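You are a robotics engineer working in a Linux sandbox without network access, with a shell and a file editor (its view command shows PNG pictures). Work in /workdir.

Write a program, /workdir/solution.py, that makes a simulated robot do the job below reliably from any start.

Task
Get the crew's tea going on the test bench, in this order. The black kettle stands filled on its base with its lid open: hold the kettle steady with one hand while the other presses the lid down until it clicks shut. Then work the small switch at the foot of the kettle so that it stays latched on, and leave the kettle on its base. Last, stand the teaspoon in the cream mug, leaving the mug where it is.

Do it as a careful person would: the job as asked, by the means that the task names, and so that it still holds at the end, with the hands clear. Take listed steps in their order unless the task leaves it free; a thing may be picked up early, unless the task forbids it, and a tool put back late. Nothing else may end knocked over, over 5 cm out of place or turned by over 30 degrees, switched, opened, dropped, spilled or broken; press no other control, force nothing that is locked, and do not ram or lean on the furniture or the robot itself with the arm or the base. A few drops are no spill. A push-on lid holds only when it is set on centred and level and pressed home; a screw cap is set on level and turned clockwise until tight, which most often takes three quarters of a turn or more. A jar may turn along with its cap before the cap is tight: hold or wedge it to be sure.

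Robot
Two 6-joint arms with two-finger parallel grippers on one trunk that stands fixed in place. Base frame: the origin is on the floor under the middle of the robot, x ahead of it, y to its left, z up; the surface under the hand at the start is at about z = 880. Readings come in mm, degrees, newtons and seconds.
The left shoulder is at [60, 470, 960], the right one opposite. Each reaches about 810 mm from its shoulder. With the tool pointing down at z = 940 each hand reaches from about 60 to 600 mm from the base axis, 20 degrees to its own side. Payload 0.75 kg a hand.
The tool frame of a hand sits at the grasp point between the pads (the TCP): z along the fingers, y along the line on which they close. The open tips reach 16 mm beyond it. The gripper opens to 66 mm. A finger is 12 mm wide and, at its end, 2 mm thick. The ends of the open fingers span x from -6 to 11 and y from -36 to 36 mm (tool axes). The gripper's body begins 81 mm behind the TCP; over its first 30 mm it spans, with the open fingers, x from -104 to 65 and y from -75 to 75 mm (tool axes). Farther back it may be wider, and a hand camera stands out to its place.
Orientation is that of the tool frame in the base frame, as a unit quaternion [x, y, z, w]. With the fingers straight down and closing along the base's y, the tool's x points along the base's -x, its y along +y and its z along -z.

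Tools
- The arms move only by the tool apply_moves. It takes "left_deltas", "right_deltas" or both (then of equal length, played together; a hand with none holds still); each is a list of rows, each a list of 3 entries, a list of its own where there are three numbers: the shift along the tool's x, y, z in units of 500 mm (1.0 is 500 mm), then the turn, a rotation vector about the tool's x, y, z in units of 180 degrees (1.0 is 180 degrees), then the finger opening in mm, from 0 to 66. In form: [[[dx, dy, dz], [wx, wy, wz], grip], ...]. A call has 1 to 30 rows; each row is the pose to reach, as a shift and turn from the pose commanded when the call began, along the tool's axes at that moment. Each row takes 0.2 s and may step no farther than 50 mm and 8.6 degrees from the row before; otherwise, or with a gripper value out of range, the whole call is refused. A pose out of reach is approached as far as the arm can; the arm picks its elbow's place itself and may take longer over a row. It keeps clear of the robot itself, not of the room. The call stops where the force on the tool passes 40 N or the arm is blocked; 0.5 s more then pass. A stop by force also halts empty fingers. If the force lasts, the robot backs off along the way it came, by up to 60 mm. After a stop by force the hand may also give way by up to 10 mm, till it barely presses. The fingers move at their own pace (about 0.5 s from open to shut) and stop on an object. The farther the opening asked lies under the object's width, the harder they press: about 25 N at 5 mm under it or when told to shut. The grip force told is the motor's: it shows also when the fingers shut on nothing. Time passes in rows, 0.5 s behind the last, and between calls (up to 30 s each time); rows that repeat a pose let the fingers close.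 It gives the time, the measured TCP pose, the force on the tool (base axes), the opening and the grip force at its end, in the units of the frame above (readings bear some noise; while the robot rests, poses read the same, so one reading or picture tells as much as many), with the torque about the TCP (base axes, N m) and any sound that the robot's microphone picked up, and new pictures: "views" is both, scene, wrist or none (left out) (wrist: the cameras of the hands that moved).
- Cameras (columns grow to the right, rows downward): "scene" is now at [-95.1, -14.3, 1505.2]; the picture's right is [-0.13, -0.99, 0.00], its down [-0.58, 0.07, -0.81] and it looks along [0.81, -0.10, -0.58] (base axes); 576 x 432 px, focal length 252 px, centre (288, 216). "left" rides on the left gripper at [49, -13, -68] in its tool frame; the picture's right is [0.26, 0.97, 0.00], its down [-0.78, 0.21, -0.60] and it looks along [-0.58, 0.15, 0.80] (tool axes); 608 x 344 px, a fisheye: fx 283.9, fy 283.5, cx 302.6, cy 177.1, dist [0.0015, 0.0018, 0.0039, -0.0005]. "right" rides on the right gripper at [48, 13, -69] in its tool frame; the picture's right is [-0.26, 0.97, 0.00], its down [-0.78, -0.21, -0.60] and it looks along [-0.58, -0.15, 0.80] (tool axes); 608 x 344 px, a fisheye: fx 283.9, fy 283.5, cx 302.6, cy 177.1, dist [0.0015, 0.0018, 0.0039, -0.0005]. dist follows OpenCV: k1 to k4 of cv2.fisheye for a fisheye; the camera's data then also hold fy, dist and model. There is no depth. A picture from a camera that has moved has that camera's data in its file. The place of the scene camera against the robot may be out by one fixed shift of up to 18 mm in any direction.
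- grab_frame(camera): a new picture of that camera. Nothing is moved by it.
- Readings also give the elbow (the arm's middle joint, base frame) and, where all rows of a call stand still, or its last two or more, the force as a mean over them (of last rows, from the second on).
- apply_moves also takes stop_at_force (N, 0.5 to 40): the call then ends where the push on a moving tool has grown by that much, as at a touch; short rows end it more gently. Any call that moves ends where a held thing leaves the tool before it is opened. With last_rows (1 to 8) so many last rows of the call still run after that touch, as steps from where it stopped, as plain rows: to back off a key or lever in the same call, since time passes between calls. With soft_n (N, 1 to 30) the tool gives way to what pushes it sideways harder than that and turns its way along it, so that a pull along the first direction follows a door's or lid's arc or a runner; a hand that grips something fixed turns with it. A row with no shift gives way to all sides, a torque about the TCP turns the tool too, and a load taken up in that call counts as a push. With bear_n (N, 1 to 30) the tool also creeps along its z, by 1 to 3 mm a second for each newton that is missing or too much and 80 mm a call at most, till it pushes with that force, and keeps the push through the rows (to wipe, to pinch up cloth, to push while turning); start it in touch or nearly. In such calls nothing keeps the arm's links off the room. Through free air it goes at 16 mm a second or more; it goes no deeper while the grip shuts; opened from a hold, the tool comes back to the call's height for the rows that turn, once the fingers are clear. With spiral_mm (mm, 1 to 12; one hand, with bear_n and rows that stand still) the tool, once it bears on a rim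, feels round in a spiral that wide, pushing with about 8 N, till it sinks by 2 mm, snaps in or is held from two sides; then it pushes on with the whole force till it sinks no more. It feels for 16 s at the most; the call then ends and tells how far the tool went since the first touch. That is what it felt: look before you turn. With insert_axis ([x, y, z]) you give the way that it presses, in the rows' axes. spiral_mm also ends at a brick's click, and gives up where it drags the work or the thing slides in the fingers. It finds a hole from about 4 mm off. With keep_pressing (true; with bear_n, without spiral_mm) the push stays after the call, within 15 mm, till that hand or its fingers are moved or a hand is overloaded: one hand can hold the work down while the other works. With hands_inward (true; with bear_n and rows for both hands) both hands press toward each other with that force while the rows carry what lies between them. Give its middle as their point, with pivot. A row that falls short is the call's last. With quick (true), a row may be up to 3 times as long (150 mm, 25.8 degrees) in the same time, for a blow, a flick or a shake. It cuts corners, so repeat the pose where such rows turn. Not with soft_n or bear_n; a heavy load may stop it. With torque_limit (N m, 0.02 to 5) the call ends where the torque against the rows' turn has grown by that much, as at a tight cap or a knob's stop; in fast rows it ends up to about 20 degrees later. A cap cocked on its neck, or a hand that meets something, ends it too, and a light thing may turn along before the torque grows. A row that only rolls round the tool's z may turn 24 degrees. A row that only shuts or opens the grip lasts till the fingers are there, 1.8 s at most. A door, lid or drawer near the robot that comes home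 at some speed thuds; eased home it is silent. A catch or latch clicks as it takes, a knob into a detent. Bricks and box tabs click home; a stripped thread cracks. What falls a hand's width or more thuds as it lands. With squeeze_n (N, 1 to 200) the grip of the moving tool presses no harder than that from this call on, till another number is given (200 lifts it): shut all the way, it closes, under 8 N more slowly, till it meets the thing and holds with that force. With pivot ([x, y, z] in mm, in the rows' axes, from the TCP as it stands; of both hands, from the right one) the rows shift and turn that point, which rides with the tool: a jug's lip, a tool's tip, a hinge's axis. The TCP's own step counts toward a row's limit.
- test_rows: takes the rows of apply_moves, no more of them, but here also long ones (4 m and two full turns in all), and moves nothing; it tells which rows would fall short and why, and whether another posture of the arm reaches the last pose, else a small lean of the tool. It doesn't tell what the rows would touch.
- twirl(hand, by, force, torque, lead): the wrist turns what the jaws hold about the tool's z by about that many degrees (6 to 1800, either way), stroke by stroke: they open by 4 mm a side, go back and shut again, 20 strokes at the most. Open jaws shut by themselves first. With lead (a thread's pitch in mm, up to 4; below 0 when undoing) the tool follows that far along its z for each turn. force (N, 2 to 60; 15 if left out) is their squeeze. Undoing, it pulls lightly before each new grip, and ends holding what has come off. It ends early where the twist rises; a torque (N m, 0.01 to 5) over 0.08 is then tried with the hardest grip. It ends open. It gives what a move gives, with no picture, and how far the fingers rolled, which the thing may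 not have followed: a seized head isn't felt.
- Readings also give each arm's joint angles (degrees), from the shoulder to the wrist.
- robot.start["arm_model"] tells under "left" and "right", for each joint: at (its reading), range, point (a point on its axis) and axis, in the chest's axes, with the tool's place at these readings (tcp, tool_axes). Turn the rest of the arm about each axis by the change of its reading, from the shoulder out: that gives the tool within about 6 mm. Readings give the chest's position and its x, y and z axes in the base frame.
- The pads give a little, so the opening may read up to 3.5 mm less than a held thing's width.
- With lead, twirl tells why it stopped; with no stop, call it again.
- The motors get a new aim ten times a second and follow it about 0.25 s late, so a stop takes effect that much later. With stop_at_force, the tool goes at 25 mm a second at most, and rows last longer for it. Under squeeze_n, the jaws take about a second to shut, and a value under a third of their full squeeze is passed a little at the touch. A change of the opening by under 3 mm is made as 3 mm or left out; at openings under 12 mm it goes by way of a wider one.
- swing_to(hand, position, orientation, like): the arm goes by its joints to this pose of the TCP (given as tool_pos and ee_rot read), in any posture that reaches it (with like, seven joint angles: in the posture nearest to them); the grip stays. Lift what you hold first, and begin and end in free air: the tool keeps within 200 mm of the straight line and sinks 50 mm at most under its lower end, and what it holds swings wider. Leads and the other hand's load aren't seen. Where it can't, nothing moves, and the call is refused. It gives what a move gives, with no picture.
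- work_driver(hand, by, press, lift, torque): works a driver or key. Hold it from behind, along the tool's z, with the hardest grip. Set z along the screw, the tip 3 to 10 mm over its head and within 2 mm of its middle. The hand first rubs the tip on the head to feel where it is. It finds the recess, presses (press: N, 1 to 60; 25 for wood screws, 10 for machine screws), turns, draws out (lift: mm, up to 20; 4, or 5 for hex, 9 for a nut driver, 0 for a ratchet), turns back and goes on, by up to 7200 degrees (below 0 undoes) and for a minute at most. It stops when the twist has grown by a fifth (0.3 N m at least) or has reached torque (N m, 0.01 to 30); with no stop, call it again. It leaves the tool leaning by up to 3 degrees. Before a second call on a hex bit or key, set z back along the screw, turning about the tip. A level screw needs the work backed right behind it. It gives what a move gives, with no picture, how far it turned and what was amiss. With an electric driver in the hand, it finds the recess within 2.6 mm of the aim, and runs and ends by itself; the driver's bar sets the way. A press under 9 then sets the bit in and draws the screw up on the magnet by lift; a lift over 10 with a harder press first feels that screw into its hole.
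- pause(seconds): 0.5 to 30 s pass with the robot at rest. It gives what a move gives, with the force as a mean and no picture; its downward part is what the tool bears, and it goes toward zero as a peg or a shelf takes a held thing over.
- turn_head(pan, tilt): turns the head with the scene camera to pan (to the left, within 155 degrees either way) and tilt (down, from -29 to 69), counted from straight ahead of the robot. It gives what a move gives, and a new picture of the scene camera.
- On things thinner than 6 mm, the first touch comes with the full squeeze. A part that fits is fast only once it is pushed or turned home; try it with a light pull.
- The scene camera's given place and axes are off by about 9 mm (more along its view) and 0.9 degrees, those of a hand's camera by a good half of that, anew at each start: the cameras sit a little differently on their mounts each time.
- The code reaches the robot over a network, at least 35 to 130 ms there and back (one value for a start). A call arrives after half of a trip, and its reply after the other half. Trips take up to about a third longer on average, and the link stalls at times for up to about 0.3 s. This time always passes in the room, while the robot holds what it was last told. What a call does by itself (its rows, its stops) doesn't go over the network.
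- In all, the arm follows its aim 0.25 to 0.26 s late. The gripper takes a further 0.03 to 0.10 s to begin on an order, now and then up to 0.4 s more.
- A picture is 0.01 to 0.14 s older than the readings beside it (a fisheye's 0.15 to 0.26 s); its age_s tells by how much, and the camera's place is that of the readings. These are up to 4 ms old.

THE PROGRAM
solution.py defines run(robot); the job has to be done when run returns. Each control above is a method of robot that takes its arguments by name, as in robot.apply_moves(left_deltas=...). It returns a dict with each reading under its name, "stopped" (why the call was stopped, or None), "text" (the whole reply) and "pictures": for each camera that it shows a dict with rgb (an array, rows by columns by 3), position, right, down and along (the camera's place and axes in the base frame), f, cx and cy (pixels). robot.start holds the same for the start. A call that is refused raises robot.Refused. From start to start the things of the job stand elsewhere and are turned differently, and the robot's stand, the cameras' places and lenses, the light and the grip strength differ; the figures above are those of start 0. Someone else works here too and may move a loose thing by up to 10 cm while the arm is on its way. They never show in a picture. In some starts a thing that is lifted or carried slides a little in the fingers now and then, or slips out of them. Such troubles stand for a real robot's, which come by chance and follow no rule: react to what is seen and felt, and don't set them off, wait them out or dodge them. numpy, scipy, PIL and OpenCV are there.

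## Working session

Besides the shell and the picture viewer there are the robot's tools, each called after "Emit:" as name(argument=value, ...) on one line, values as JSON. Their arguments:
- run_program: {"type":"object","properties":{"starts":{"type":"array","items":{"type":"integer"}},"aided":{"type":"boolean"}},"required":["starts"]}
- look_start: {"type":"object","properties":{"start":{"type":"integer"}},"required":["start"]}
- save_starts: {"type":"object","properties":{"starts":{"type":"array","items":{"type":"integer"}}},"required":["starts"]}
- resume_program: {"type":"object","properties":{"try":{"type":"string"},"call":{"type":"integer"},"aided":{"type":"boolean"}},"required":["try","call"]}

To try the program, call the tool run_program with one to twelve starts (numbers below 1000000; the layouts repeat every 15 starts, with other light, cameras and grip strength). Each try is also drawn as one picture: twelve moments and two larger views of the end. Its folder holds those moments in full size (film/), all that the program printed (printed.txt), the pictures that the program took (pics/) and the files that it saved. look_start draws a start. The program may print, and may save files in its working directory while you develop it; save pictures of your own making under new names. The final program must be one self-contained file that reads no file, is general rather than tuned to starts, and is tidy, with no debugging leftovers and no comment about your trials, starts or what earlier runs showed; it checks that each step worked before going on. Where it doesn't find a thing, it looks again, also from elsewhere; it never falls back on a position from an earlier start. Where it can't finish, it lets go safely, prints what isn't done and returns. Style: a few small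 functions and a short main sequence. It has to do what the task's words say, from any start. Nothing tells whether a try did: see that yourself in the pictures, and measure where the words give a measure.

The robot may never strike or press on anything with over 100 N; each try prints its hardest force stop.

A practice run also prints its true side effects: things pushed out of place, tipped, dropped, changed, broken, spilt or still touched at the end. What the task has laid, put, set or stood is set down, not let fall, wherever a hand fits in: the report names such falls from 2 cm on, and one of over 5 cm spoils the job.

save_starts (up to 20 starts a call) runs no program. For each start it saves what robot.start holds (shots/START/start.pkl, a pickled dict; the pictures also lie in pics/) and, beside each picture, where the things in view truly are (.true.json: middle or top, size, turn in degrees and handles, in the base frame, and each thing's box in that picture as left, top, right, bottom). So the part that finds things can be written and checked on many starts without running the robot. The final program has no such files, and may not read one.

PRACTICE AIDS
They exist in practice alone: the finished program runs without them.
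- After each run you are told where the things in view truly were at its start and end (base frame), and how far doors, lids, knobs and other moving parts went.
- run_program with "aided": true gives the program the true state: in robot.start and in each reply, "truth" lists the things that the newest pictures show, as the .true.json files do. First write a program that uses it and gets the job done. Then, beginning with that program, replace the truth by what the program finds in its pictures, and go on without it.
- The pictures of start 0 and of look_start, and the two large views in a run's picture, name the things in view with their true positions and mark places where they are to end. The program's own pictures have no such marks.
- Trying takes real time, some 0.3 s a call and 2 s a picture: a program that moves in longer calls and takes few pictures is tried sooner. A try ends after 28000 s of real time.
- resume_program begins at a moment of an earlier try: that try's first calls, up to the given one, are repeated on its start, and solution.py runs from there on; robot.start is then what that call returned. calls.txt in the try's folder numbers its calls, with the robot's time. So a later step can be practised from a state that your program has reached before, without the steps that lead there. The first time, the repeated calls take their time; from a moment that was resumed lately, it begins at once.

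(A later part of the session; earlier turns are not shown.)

View /tmp/m0.png

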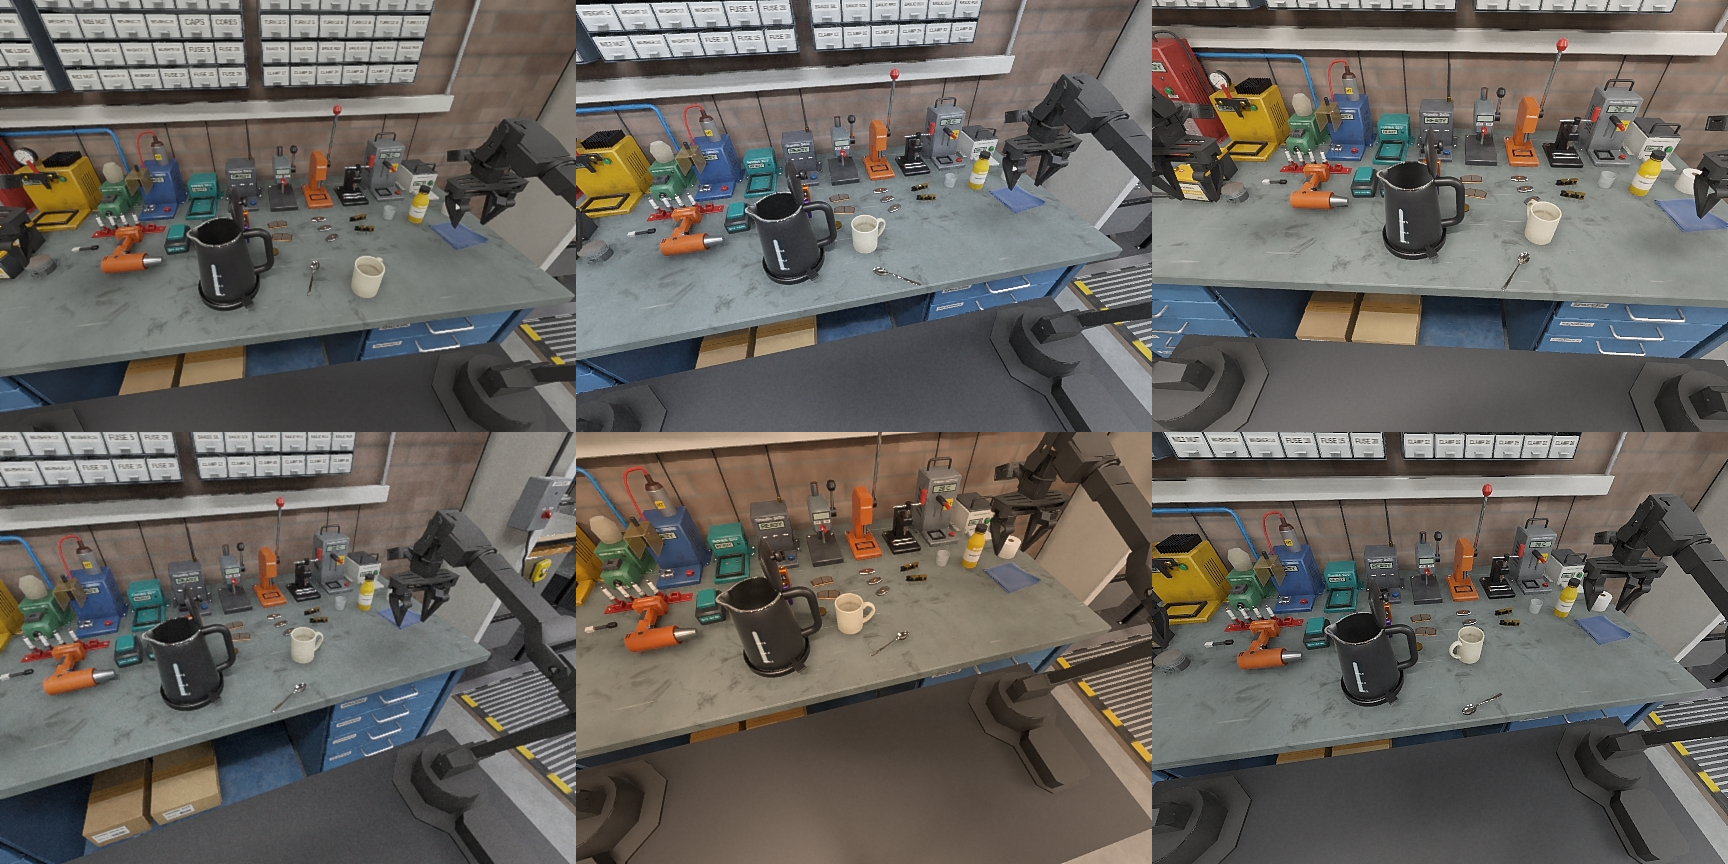

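View /tmp/m1.png

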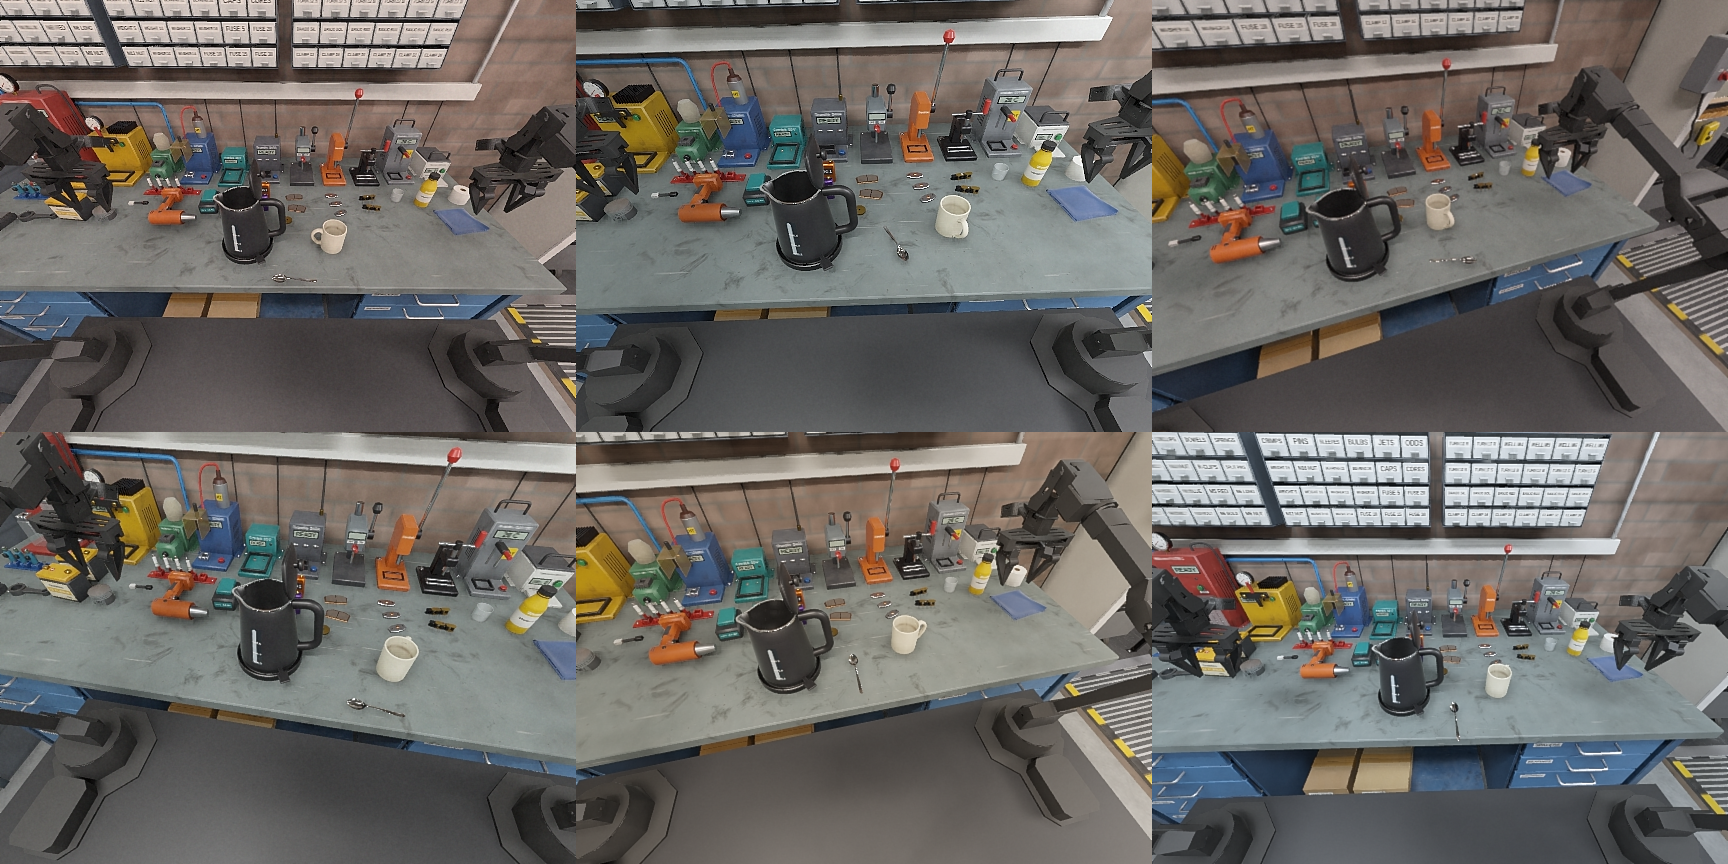

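View /tmp/m2.png

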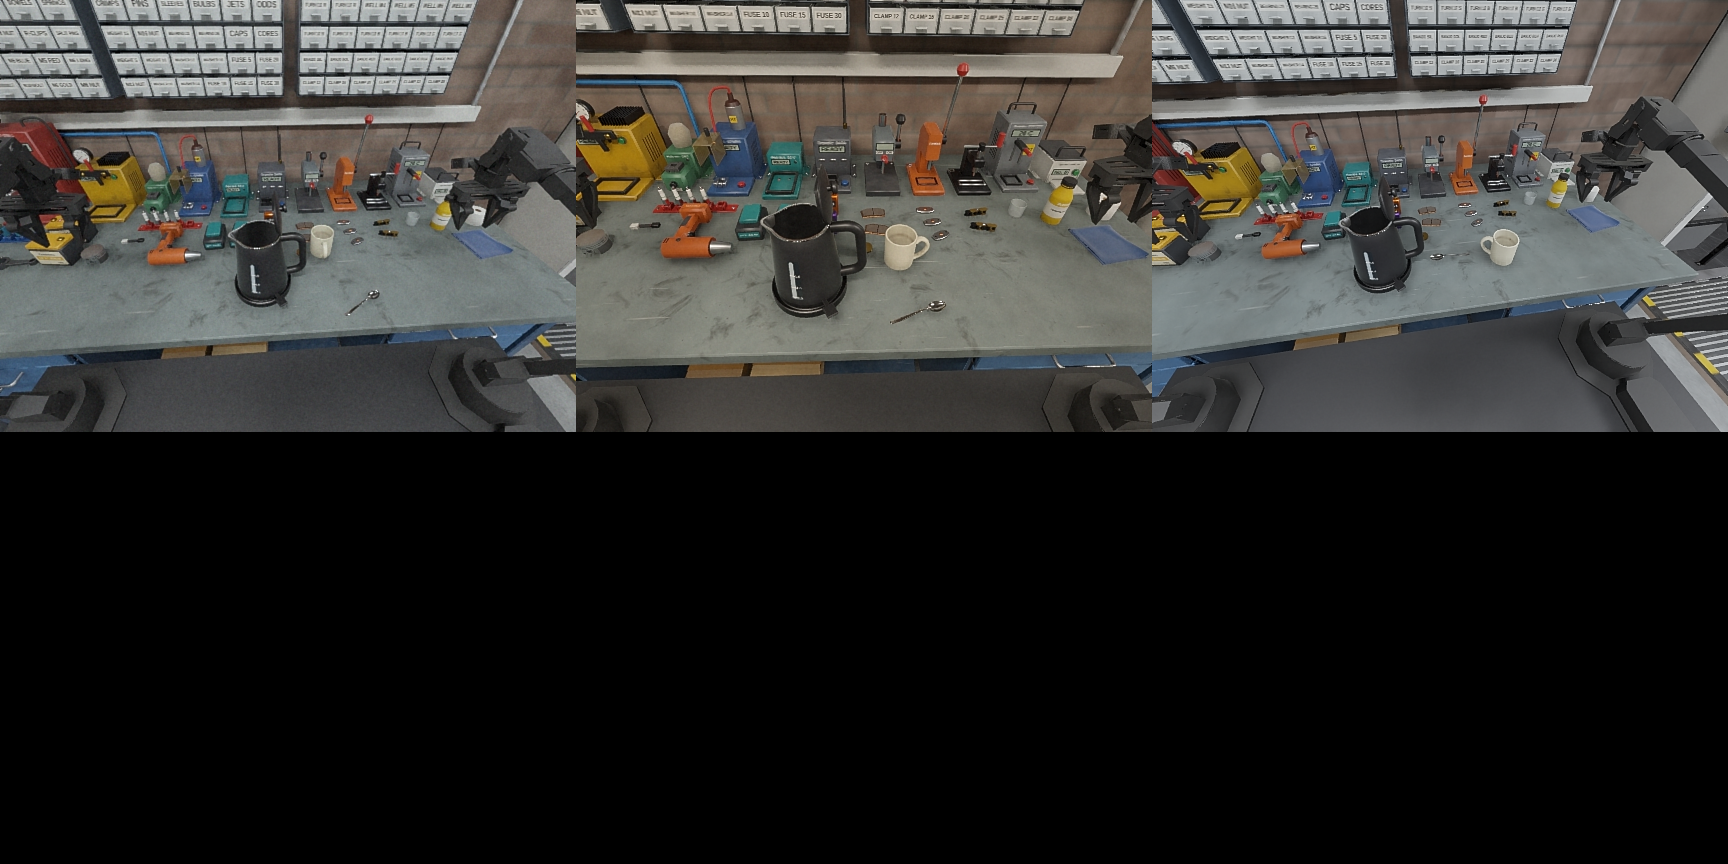

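```bash
cd /workdir; python3 -c "
import pickle,cv2,numpy as np
o=[]
for s,(x,y) in ((13,(170,150)),(7,(170,120)),(2,(200,120))):
    im=pickle.load(open(f'shots/{s}/start.pkl','rb'))['pictures']['scene']['rgb']
    c=im[y:y+180,x:x+130].astype(float)/255
    o.append(cv2.resize((c**0.65*255).astype('uint8'),None,fx=4.5,fy=4.5,interpolation=cv2.INTER_CUBIC))
cv2.imwrite('/tmp/z.png',np.hstack(o)[:,:,::-1])
"; grep -h -o '"name": "kettle base"[^}]*' shots/*/pics/*.true.json | head -3
```

```text
"name": "kettle base", "centre": [420.0, 150.0, 891.0], "size": [179.0, 179.0, 23.0], "yaw": -90.0, "tilt": 0, "foot_top_z": [880.0, 903.0], "box": [31, 11, 144, 128]
"name": "kettle base", "centre": [420.0, 150.0, 891.0], "size": [179.0, 179.0, 23.0], "yaw": -90.0, "tilt": 0, "foot_top_z": [880.0, 903.0]
"name": "kettle base", "centre": [420.0, 150.0, 891.0], "size": [179.0, 179.0, 23.0], "yaw": -90.0, "tilt": 0, "foot_top_z": [880.0, 903.0], "box": [222, 230, 273, 265]
```

View /tmp/z.png

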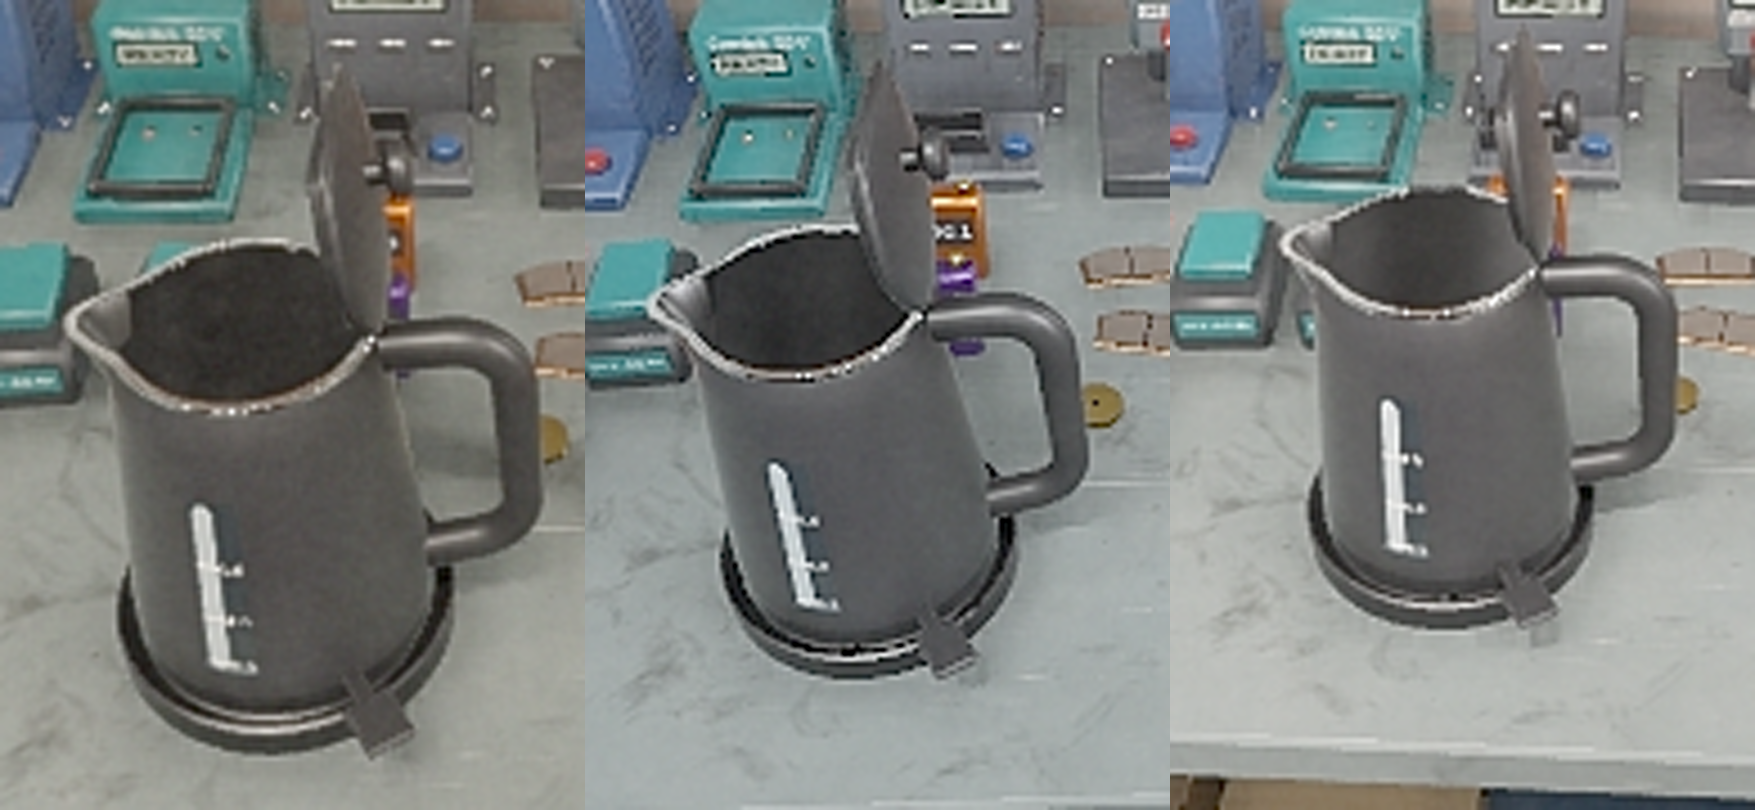

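```bash
mkdir -p /workdir/dev && cd /workdir/dev && cat > kin.py <<'E'
import numpy as np, pickle
from scipy.spatial.transform import Rotation as Rot
S=pickle.load(open('/workdir/shots/0/start.pkl','rb'))
J=[0,1,3,4,5,6]
class Kin:
    def __init__(s,m,chest):
        s.at=np.array(m['at'])[J]; s.rng=np.array(m['range'])[J]
        s.pt=np.array(m['point'])[J]+chest; s.ax=np.array(m['axis'])[J]; s.ax/=np.linalg.norm(s.ax,axis=1)[:,None]
        s.tcp=np.array(m['tcp'])+chest; s.R0=Rot.from_matrix(np.array(m['tool_axes']).T).as_matrix()
    def fk(s,q):
        R=np.eye(3);t=np.zeros(3);P=[];A=[]
        for a,p,d in zip(s.ax,s.pt,np.radians(q-s.at)):
            P.append(R@p+t);A.append(R@a)
            r=Rot.from_rotvec(a*d).as_matrix(); t=t+R@(p-r@p); R=R@r
        return R@s.tcp+t,R@s.R0,np.array(P),np.array(A)
    def ik(s,p,R,q,n=60):
        q=np.array(q,float)
        for i in range(n):
            p0,R0,P,A=s.fk(q)
            e=np.r_[p-p0,200*Rot.from_matrix(R@R0.T).as_rotvec()]
            if np.linalg.norm(e)<.3: break
            Jm=np.vstack([np.cross(A,p0-P).T,200*A.T])
            d=np.degrees(np.linalg.solve(Jm.T@Jm+100*np.eye(6),Jm.T@e))
            q=np.clip(q+d*min(1,20/abs(d).max()),s.rng[:,0],s.rng[:,1])
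        return q,np.linalg.norm(e)
K={h:Kin(S['arm_model'][h],np.array(S['chest position'])) for h in('left','right')}
def aim(yaw,pitch,roll=0):
    R0=np.diag([-1.,1,-1])
    return Rot.from_euler('z',yaw,degrees=True).as_matrix()@Rot.from_euler('y',-(90-pitch),degrees=True).as_matrix()@R0@Rot.from_euler('z',roll,degrees=True).as_matrix()
E
cat > r1.py <<'E'
from kin import *
np.set_printoptions(precision=0,suppress=True,linewidth=200)
print(aim(0,0))
for kx,ky in((370,150),(370,50),(420,50),(470,100),(520,50)):
    print('kettle',kx,ky)
    for off in ((-30,-75,1195),(-50,-75,1165),(0,-65,1200)):
      for pitch in (0,15,30,45):
        o=[]
        for yaw in (15,0,-15,-30,-45):
            R=aim(yaw,pitch); w=np.array([kx+off[0],ky+off[1],off[2]])-216*R[:,2]
            o.append(np.linalg.norm(w-[60,470,960]))
        print('  left tip',off,pitch,np.array(o))
    for pitch in (0,15,30):
        o=[]
        for yaw in (15,0,-15,-30,-45):
            R=aim(yaw,pitch); w=np.array([kx,ky-128,1020])-200*R[:,2]
            o.append(np.linalg.norm(w-[60,470,960]))
        print('  left handle',pitch,np.array(o))
E
python3 r1.py | tail -48
```

```text
kettle 420 50
  left tip (-30, -75, 1195) 0 [611. 560. 513. 475. 451.]
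  left tip (-30, -75, 1195) 15 [634. 587. 544. 509. 489.]
  left tip (-30, -75, 1195) 30 [660. 619. 583. 554. 537.]
  left tip (-30, -75, 1195) 45 [685. 653. 625. 604. 591.]
  left tip (-50, -75, 1165) 0 [596. 544. 495. 455. 429.]
  left tip (-50, -75, 1165) 15 [617. 569. 524. 487. 464.]
  left tip (-50, -75, 1165) 30 [640. 598. 560. 530. 511.]
  left tip (-50, -75, 1165) 45 [663. 631. 602. 579. 564.]
  left tip (0, -65, 1200) 0 [611. 560. 514. 479. 459.]
  left tip (0, -65, 1200) 15 [635. 588. 546. 514. 497.]
  left tip (0, -65, 1200) 30 [662. 621. 586. 560. 545.]
  left tip (0, -65, 1200) 45 [689. 658. 631. 611. 600.]
  left handle 0 [625. 574. 527. 489. 465.]
  left handle 15 [633. 584. 539. 503. 481.]
  left handle 30 [644. 601. 562. 532. 513.]
kettle 470 100
  left tip (-30, -75, 1195) 0 [579. 529. 486. 454. 439.]
  left tip (-30, -75, 1195) 15 [605. 559. 519. 490. 477.]
  left tip (-30, -75, 1195) 30 [633. 594. 561. 537. 526.]
  left tip (-30, -75, 1195) 45 [663. 632. 607. 590. 581.]
  left tip (-50, -75, 1165) 0 [562. 511. 465. 431. 413.]
  left tip (-50, -75, 1165) 15 [585. 538. 496. 465. 449.]
  left tip (-50, -75, 1165) 30 [611. 571. 536. 511. 498.]
  left tip (-50, -75, 1165) 45 [639. 607. 581. 562. 552.]
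  left tip (0, -65, 1200) 0 [582. 533. 492. 463. 451.]
  left tip (0, -65, 1200) 15 [608. 563. 526. 499. 489.]
  left tip (0, -65, 1200) 30 [638. 600. 568. 547. 538.]
  left tip (0, -65, 1200) 45 [670. 640. 616. 600. 594.]
  left handle 0 [594. 544. 500. 467. 450.]
  left handle 15 [602. 555. 513. 482. 467.]
  left handle 30 [616. 574. 538. 512. 499.]
kettle 520 50
  left tip (-30, -75, 1195) 0 [639. 588. 545. 514. 499.]
  left tip (-30, -75, 1195) 15 [662. 615. 576. 547. 534.]
  left tip (-30, -75, 1195) 30 [689. 649. 616. 592. 581.]
  left tip (-30, -75, 1195) 45 [718. 687. 661. 644. 635.]
  left tip (-50, -75, 1165) 0 [621. 570. 525. 491. 475.]
  left tip (-50, -75, 1165) 15 [643. 595. 553. 523. 508.]
  left tip (-50, -75, 1165) 30 [668. 627. 592. 566. 554.]
  left tip (-50, -75, 1165) 45 [695. 663. 636. 617. 607.]
  left tip (0, -65, 1200) 0 [643. 594. 552. 524. 512.]
  left tip (0, -65, 1200) 15 [667. 621. 583. 557. 547.]
  left tip (0, -65, 1200) 30 [695. 656. 624. 603. 594.]
  left tip (0, -65, 1200) 45 [726. 696. 671. 655. 648.]
  left handle 0 [659. 610. 567. 535. 520.]
  left handle 15 [667. 620. 579. 549. 535.]
  left handle 30 [680. 639. 604. 578. 566.]
```

```bash
cd /workdir/dev && cat > lib0.py <<'E'
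import numpy as np, cv2, pickle
from scipy.spatial.transform import Rotation as Rot
np.set_printoptions(precision=1,suppress=True,linewidth=200)
def rz(a): return Rot.from_euler('z',a,degrees=True).as_matrix()
def aim(yaw,pitch,roll=0):
    return rz(yaw)@Rot.from_euler('y',pitch-90,degrees=True).as_matrix()@np.diag([-1.,1,-1])@rz(roll)
LOG=[]
class Arm:
    def __init__(s,robot,side):
        s.robot,s.side=robot,side; s.read(robot.start); s.cp,s.cR=s.p.copy(),s.R.copy(); s.grip=s.width if s.width<60 else 66
    def read(s,r):
        s.last=r
        s.p=np.array(r[s.side+'_tool_pos']); s.R=Rot.from_quat(r[s.side+'_ee_rot']).as_matrix()
        s.f=np.array(r[s.side+'_contact_force']); s.width=r[s.side+'_grip_width']; s.q=np.array(r[s.side+'_joint angles'])
        LOG.append(r)
    def show(s,tag):
        r=s.last
        print(f"{tag} t={r['clock']} {s.side} p={s.p} p-cmd={s.p-s.cp} rot={np.degrees(Rot.from_matrix(s.R@s.cR.T).as_rotvec())} f={s.f} w={s.width} q={s.q} stop={r['stopped']}",
              {k:v for k,v in r.items() if 'sound' in k or 'hear' in k})
    def go(s,poses,grip=None,step=30,turn=6,tag='',**kw):
        if grip is not None: s.grip=grip
        dense=[];p0,R0=s.cp,s.cR
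        for p,R in poses:
            p=np.array(p,float); w=Rot.from_matrix(R0.T@R).as_rotvec()
            n=max(1,int(np.ceil(max(np.linalg.norm(p-p0)/step,np.degrees(np.linalg.norm(w))/turn))))
            dense+=[(p0+(p-p0)*k/n,R0@Rot.from_rotvec(w*k/n).as_matrix()) for k in range(1,n+1)]
            p0,R0=p,R
        views=kw.pop('views',None)
        while dense:
            ch,dense=dense[:25],dense[25:]
            rows=[[(s.cR.T@(p-s.cp)/500).tolist(),(Rot.from_matrix(s.cR.T@R).as_rotvec()/np.pi).tolist(),s.grip] for p,R in ch]
            k=dict(kw); 
            if views and not dense: k['views']=views
            r=s.robot.apply_moves(**{s.side+'_deltas':rows},**k); s.read(r); s.cp,s.cR=ch[-1]
            if r['stopped']:
                s.show(tag); print(r['text']); s.cp,s.cR=s.p.copy(),s.R.copy(); return r
        s.show(tag)
        return r
def truth(r,name):
    for t in r.get('truth',[]):
        if t['name']==name: return t
def dump():
    pickle.dump(LOG,open('log.pkl','wb'))
E
cat > e1.py <<'E'
def run(robot):
    L,R=Arm(robot,'left'),Arm(robot,'right')
    print(type(robot.start['truth']))
    k=np.array(truth(robot.start,'kettle lid')['pivot'])+[0,62,0]; k[2]=0
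    Rh=aim(80,30)
    h=k+[0,-128,1035]
    r=R.go([(h-Rh[:,2]*200,Rh)],views='both',tag='pre'); print(r['text'])
    r=R.go([(h-Rh[:,2]*120,Rh)],views='both',tag='pre2')
    r=R.go([(h-Rh[:,2]*60,Rh)],views='both',tag='pre3')
    Rl=aim(-20,15,-90)
    print(Rl)
    r=L.go([(k+[-190,20,1220],Rl)],views='both',tag='lpre',grip=0)
    r=L.go([(k+[-190,20,1100],aim(0,35))],views='both',tag='lpre',grip=66)
    r=L.go([(k+[-190,-20,1000],aim(0,45))],views='both',tag='lpre',grip=0)
    r=robot.grab_frame(camera='right'); print(r.keys(), r['text'])
    dump()
E
cat lib0.py e1.py > ../solution.py
```

```text
(no output)
```

Emit:
run_program(starts=[0], aided=true)

```text
start 0: the program ran to its end; ended at 15 s after 7 calls; force stops 0; side effects: none; picture: runs/002_start0/film.png
truly, at the start (base frame, mm): kettle middle [420.0, 69.0, 994.0], turned -90.0 degrees; kettle lid middle [421.0, 47.0, 1152.0], turned to 81.7 degrees (shut 0.0, open 82.0); kettle switch middle [323.0, 45.0, 918.0], turned to 0.0 degrees (shut 0.0, open 14.0); teaspoon middle [413.0, -152.0, 887.0], turned -23.0 degrees; mug middle [367.0, -311.0, 927.0], turned -53.0 degrees; heat gun middle [599.0, 414.0, 908.0], turned -90.0 degrees; lid middle [660.0, -630.0, 1023.0], turned -90.0 degrees; chain link middle [614.0, -431.0, 890.0], turned to 0.0 degrees (shut -50.0, open 50.0); chain link middle [617.0, -415.0, 890.0], turned to -0.0 degrees (shut -50.0, open 50.0); chain offcut middle [622.0, -392.0, 890.0], turned -101.0 degrees; piston middle [560.0, 700.0, 902.0], turned -90.0 degrees; chain link middle [626.0, -369.0, 890.0], turned to -0.0 degrees (shut -50.0, open 50.0); brake fluid bottle middle [660.0, -630.0, 954.0], turned -90.0 degrees
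truly, at the end (base frame, mm): kettle middle [420.0, 69.0, 994.0], turned -90.0 degrees; kettle lid middle [421.0, 47.0, 1152.0], turned to 81.7 degrees (shut 0.0, open 82.0); kettle switch middle [323.0, 45.0, 918.0], turned to 0.0 degrees (shut 0.0, open 14.0); teaspoon middle [413.0, -152.0, 887.0], turned -23.0 degrees; mug middle [367.0, -311.0, 927.0], turned -53.0 degrees; ride height shim middle [545.0, -40.0, 883.0], turned -90.0 degrees; kettle base middle [420.0, 100.0, 891.0], turned -90.0 degrees; used brake pad middle [621.0, -80.0, 883.0], turned -102.0 degrees; data logger middle [610.0, 70.0, 919.0], turned -82.0 degrees; fairing fastener middle [590.0, -264.0, 886.0], turned -62.0 degrees; brake pad middle [701.0, -70.0, 884.0], turned -85.0 degrees; fairing fastener middle [650.0, -252.0, 886.0], turned -76.0 degrees; data logger middle [700.0, 70.0, 919.0], turned -90.0 degrees; tool battery pack middle [630.0, 190.0, 911.0], turned -95.0 degrees; fairing fastener middle [710.0, -240.0, 886.0], turned -90.0 degrees; chain link middle [626.0, -369.0, 890.0], turned to -0.0 degrees (shut -50.0, open 50.0)
truly, parts that move: kettle lid turns from 0 (shut) to 82 (open) degrees: 81.7 at the start, 81.7 to 81.7 on the way, 81.7 at the end; kettle switch turns from 0 (shut) to 14 (open) degrees: 0 at the start, 0 to 0 on the way, 0 at the end; chain link turns from -50 (shut) to 50 (open) degrees: 0 at the start, 0 to 0 on the way, 0 at the end; chain link turns from -50 (shut) to 50 (open) degrees: -0 at the start, -0 to -0 on the way, -0 at the end; chain link turns from -50 (shut) to 50 (open) degrees: -0 at the start, -0 to -0 on the way, -0 at the end; chain link turns from -50 (shut) to 50 (open) degrees: 0 at the start, 0 to 0 on the way, -0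 at the end; gauge power switch turns from 0 (shut) to 90 (open) degrees: 0 at the start, 0 to 0 on the way, 0 at the end
<class 'list'>
pre t=4.0 right p=[ 388.3 -201.5 1132.8] p-cmd=[-1.6 -2.9 -2.2] rot=[-0.7  0.2 -0.1] f=[-10.3  -4.9  -4.5] w=66.0 q=[ 18.5  -8.2   0.  104.   58.2  62.6 -79.8] stop=None {}
clock: 4.0
left_tool_pos: [299.8, 469.9, 1158.3]
left_ee_rot: [-0.001, 1.0, 0.0, -0.003]
left_contact_force: [-0.3, -0.1, -2.0]
left_ft_torque: [0.07, -0.27, 0.05]
left_grip_width: 66.0
left_gripper_force: 0.0
left_joint angles: [0.1, -19.3, 0.0, 90.8, 0.0, 109.0, 0.1]
left_elbow: [16.9, 470.0, 1263.1]
right_tool_pos: [388.3, -201.5, 1132.8]
right_ee_rot: [-0.558, 0.667, 0.318, 0.379]
right_contact_force: [-10.3, -4.9, -4.5]
right_ft_torque: [-0.15, 0.04, 0.13]
right_grip_width: 66.0
right_gripper_force: 0.0
right_joint angles: [18.5, -8.2, 0.0, 104.0, 58.2, 62.6, -79.8]
right_elbow: [75.0, -465.3, 1265.2]
right joints allow a turn about the tool's z of: [250.0, -90.0]
chest position: [0.0, -0.1, 960.2]
chest axes: [[1.0, 0.0, 0.0], [0.0, 1.0, 0.0], [0.0, 0.0, 1.0]]
head pan, tilt: [-7.3, 35.5]
pre2 t=5.1 right p=[ 398.6 -133.4 1092.6] p-cmd=[-3.4 -3.1 -2.4] rot=[-0.6  0.3  0.1] f=[-9.7 -8.5 -3.6] w=66.0 q=[ 28.3  -0.1   0.  102.7  60.5  51.1 -81. ] stop=None {}
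pre3 t=6.1 right p=[ 408.8  -83.  1060.8] p-cmd=[-2.2 -3.8 -4.2] rot=[-0.7  0.4  0.2] f=[-10.8  -8.3  -0.6] w=66.0 q=[ 34.3   7.8   0.   98.9  62.7  44.1 -82.1] stop=None {}
[[-0.3 -0.2  0.9]
 [-0.9  0.1 -0.3]
 [-0.  -1.  -0.3]]
lpre t=10.1 left p=[ 229.5  121.5 1214.9] p-cmd=[-0.5  1.5 -5.1] rot=[ 0.8 -0.  -0.3] f=[ 2.1 12.1 -9. ] w=0.0 q=[ 92.3 -14.4   0.  104.1 -74.   73.  174.1] stop=None {}
lpre t=13.6 left p=[ 228.   121.2 1097. ] p-cmd=[-2.   1.2 -3. ] rot=[ 0.3 -0.3 -0.3] f=[ 0.7 14.5 -7.3] w=65.8 q=[ 89.4  -1.2   0.  100.9 -55.7  84.   97.2] stop=None {}
lpre t=15.0 left p=[ 229.1   81.4 1002.6] p-cmd=[-0.9  1.4  2.6] rot=[ 0.2 -0.6 -0.3] f=[-2.3  4.3  4.2] w=0.0 q=[ 86.2   9.5   0.  100.8 -48.2  73.4 101.9] stop=None {}
dict_keys(['stopped', 'text', 'taken', 'truth', 'pictures']) taken
```

```bash
cd /workdir; ls runs/002_start0 runs/002_start0/pics runs/002_start0/film; cat runs/002_start0/calls.txt; cat > dev/mont.py <<'E'
import sys,cv2,numpy as np
def mont(ims,cols,out='/tmp/m.png',g=1.0,sc=1):
    h=max(i.shape[0] for i in ims);w=max(i.shape[1] for i in ims)
    ims=[np.pad(i,((0,h-i.shape[0]),(0,w-i.shape[1]),(0,0))) for i in ims]
    while len(ims)%cols: ims.append(ims[0]*0)
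    m=np.vstack([np.hstack(ims[i:i+cols]) for i in range(0,len(ims),cols)])
    m=((m/255.)**g*255).astype('uint8')
    if sc!=1: m=cv2.resize(m,None,fx=sc,fy=sc,interpolation=cv2.INTER_CUBIC if sc>1 else cv2.INTER_AREA)
    cv2.imwrite(out,m)
if __name__=='__main__':
    mont([cv2.imread(f) for f in sys.argv[4:]],int(sys.argv[1]),g=float(sys.argv[2]),sc=float(sys.argv[3]))
E
```

```text
runs/002_start0:
calls.txt
film
film.png
log.pkl
pics
printed.txt
solution.py

runs/002_start0/film:
00_0s.png
01_4s.png
02_4s.png
03_5s.png
04_6s.png
05_6s.png
06_10s.png
07_10s.png
08_14s.png
09_15s.png
10_15s.png
11_15s.png

runs/002_start0/pics:
000_left.json
000_left.png
000_right.json
000_right.png
000_scene.json
000_scene.png
001_right.json
001_right.png
001_scene.json
001_scene.png
002_right.json
002_right.png
002_scene.json
002_scene.png
003_right.json
003_right.png
003_scene.json
003_scene.png
004_left.json
004_left.png
004_scene.json
004_scene.png
005_left.json
005_left.png
005_scene.json
005_scene.png
006_left.json
006_left.png
006_scene.json
006_scene.png
007_right.json
007_right.png
1 4.0 s apply_moves
2 5.1 s apply_moves
3 6.1 s apply_moves
4 10.1 s apply_moves
5 13.6 s apply_moves
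6 15.0 s apply_moves
7 15.1 s grab_frame
```

```bash
cd /workdir/runs/002_start0/pics; python3 ../../../dev/mont.py 3 0.7 1 001_right.png 002_right.png 003_right.png 004_left.png 005_left.png 006_left.png 003_scene.png 004_scene.png 006_scene.png
```

```text
(no output)
```

View /tmp/m.png

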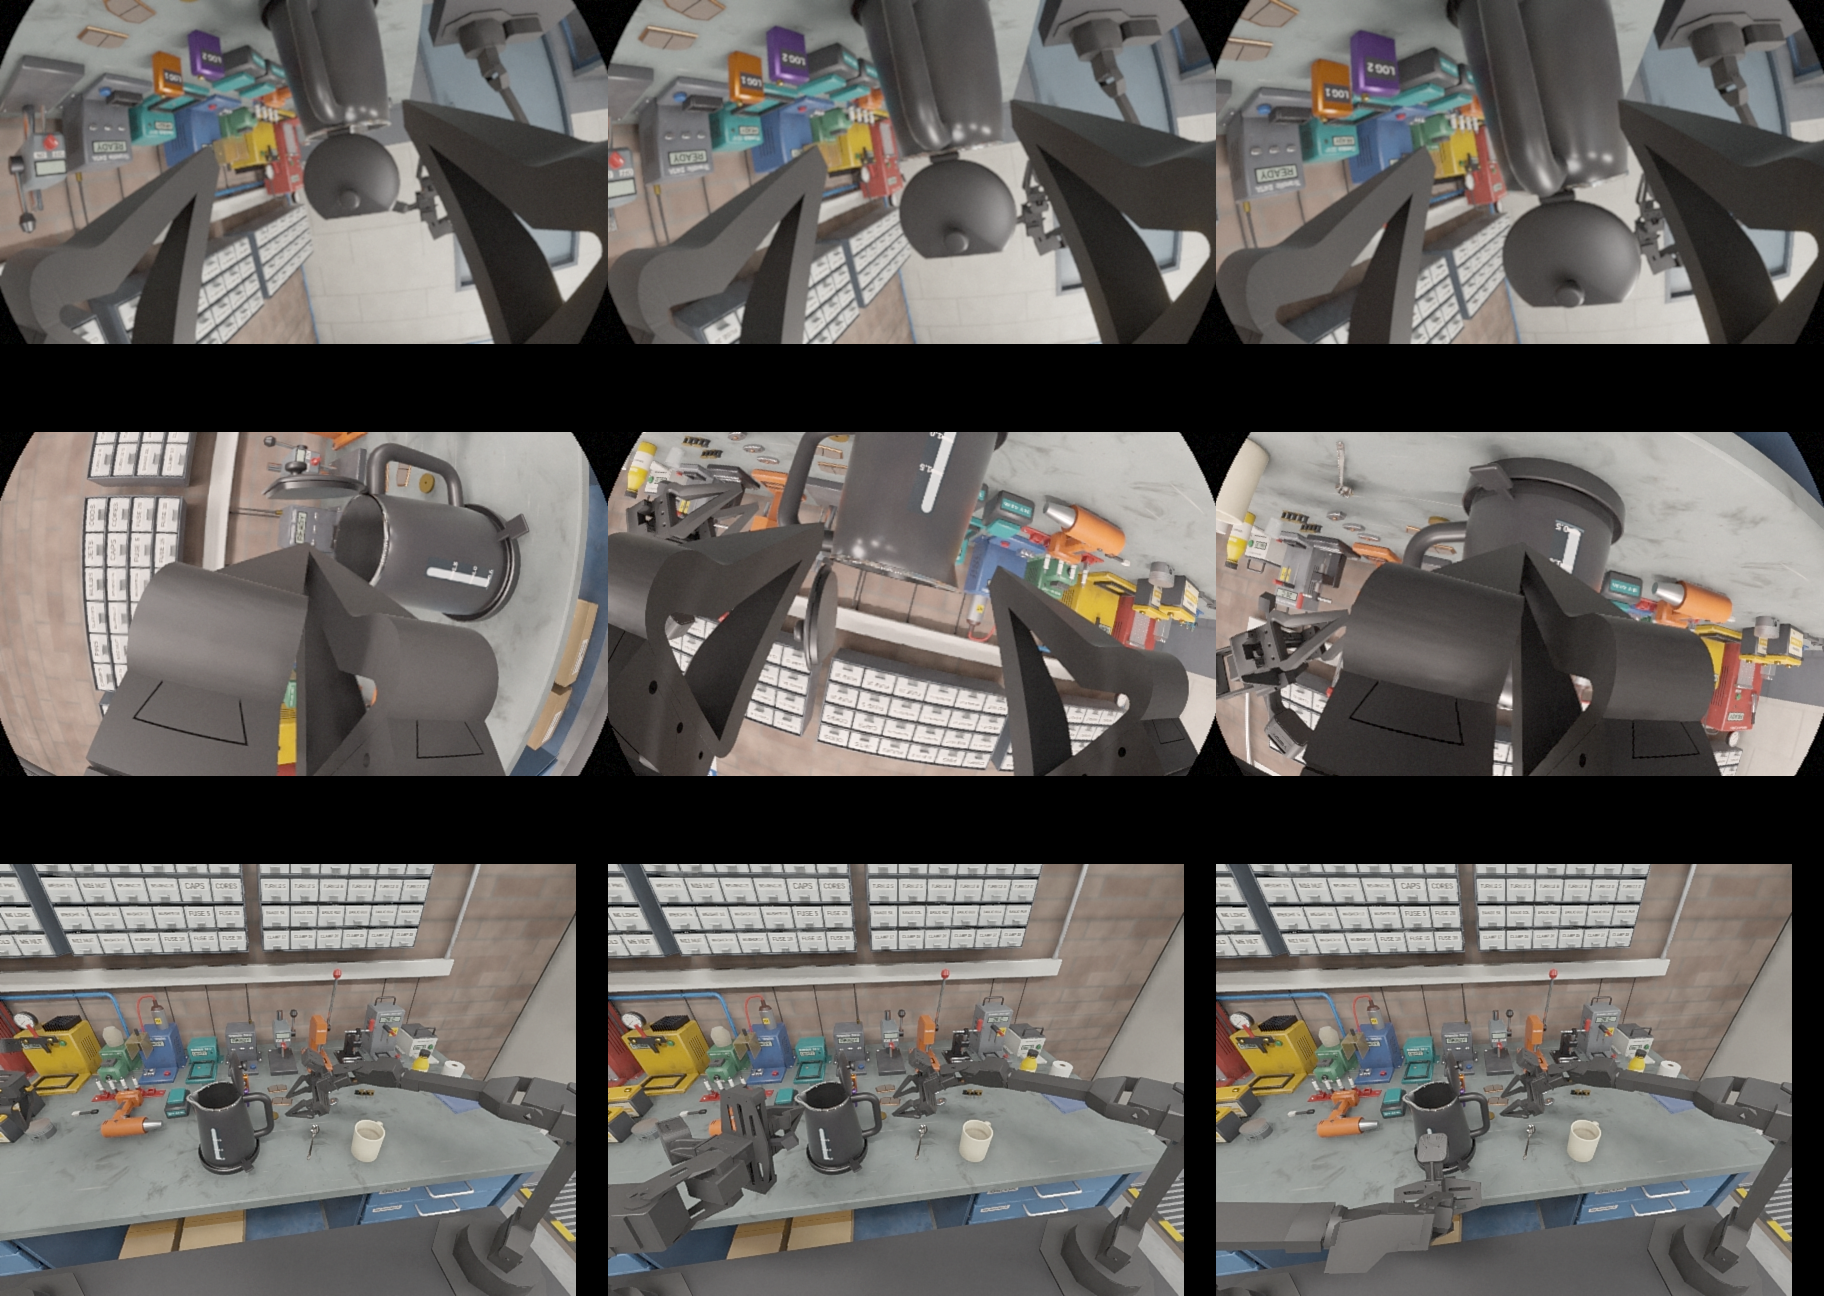

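```bash
cd /workdir/dev; cat > geo.py <<'E'
import numpy as np, cv2, json, pickle
from scipy.spatial.transform import Rotation as Rot
np.set_printoptions(precision=1,suppress=True,linewidth=200)
def load(f):
    c=json.load(open(f.replace('.png','.json'))); c={k:(np.array(v) if isinstance(v,list) else v) for k,v in c.items()}
    c['rgb']=cv2.imread(f)[:,:,::-1].copy(); return c
def camR(c): return Rot.from_matrix(np.array([c['right'],c['down'],c['along']]).T).as_matrix()
def proj(c,P,R=None,p=None):
    R=camR(c) if R is None else R; p=c['position'] if p is None else p
    X=(np.asarray(P,float)-p)@R
    if 'dist' in c:
        r=np.hypot(X[...,0],X[...,1])+1e-9; t=np.arctan2(r,X[...,2]); k=c['dist']
        td=t*(1+k[0]*t**2+k[1]*t**4+k[2]*t**6+k[3]*t**8)
        return np.stack([c['cx']+c['f']*td*X[...,0]/r,c['cy']+c['fy']*td*X[...,1]/r],-1)
    return np.stack([c['cx']+c['f']*X[...,0]/X[...,2],c['cy']+c['f']*X[...,1]/X[...,2]],-1)
def circ(x,y,z,r,n=72):
    a=np.linspace(0,2*np.pi,n); return np.c_[x+r*np.cos(a),y+r*np.sin(a),np.full(n,z)]
def draw(c,curves,sc=2,g=.65,R=None,p=None,col=(0,255,0),dots=False):
    im=cv2.resize(((c['rgb'][:,:,::-1]/255.)**g*255).astype('uint8'),None,fx=sc,fy=sc,interpolation=cv2.INTER_CUBIC)
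    for C in curves:
        uv=((proj(c,C,R,p)+.5)*sc-.5)
        if dots:
            for u in uv: cv2.circle(im,tuple(int(round(a)) for a in u),1,col,-1)
        else: cv2.polylines(im,[np.round(uv*16).astype(np.int32)],False,col,1,cv2.LINE_AA,4)
    return im
E
cat > o1.py <<'E'
from geo import *
from mont import mont
x,y=420,100
cur=[circ(x,y,880,89.5),circ(x,y,903,89.5),circ(x,y,1092,60),np.array([[x,y-60,1075],[x,y-128,1075],[x,y-128,945],[x,y-75,945]]),np.array([[357,64,918],[319,42,922]]),np.array([[420,38,1095],[420,54,1208]]),np.array([[420,47,1152],[420,26,1172]])]
d='../runs/002_start0/pics/'
mont([draw(load(d+f+'.png'),cur,1.5) for f in('001_right','003_right','004_left','006_left')],2)
E
python3 o1.py
```

```text
(no output)
```

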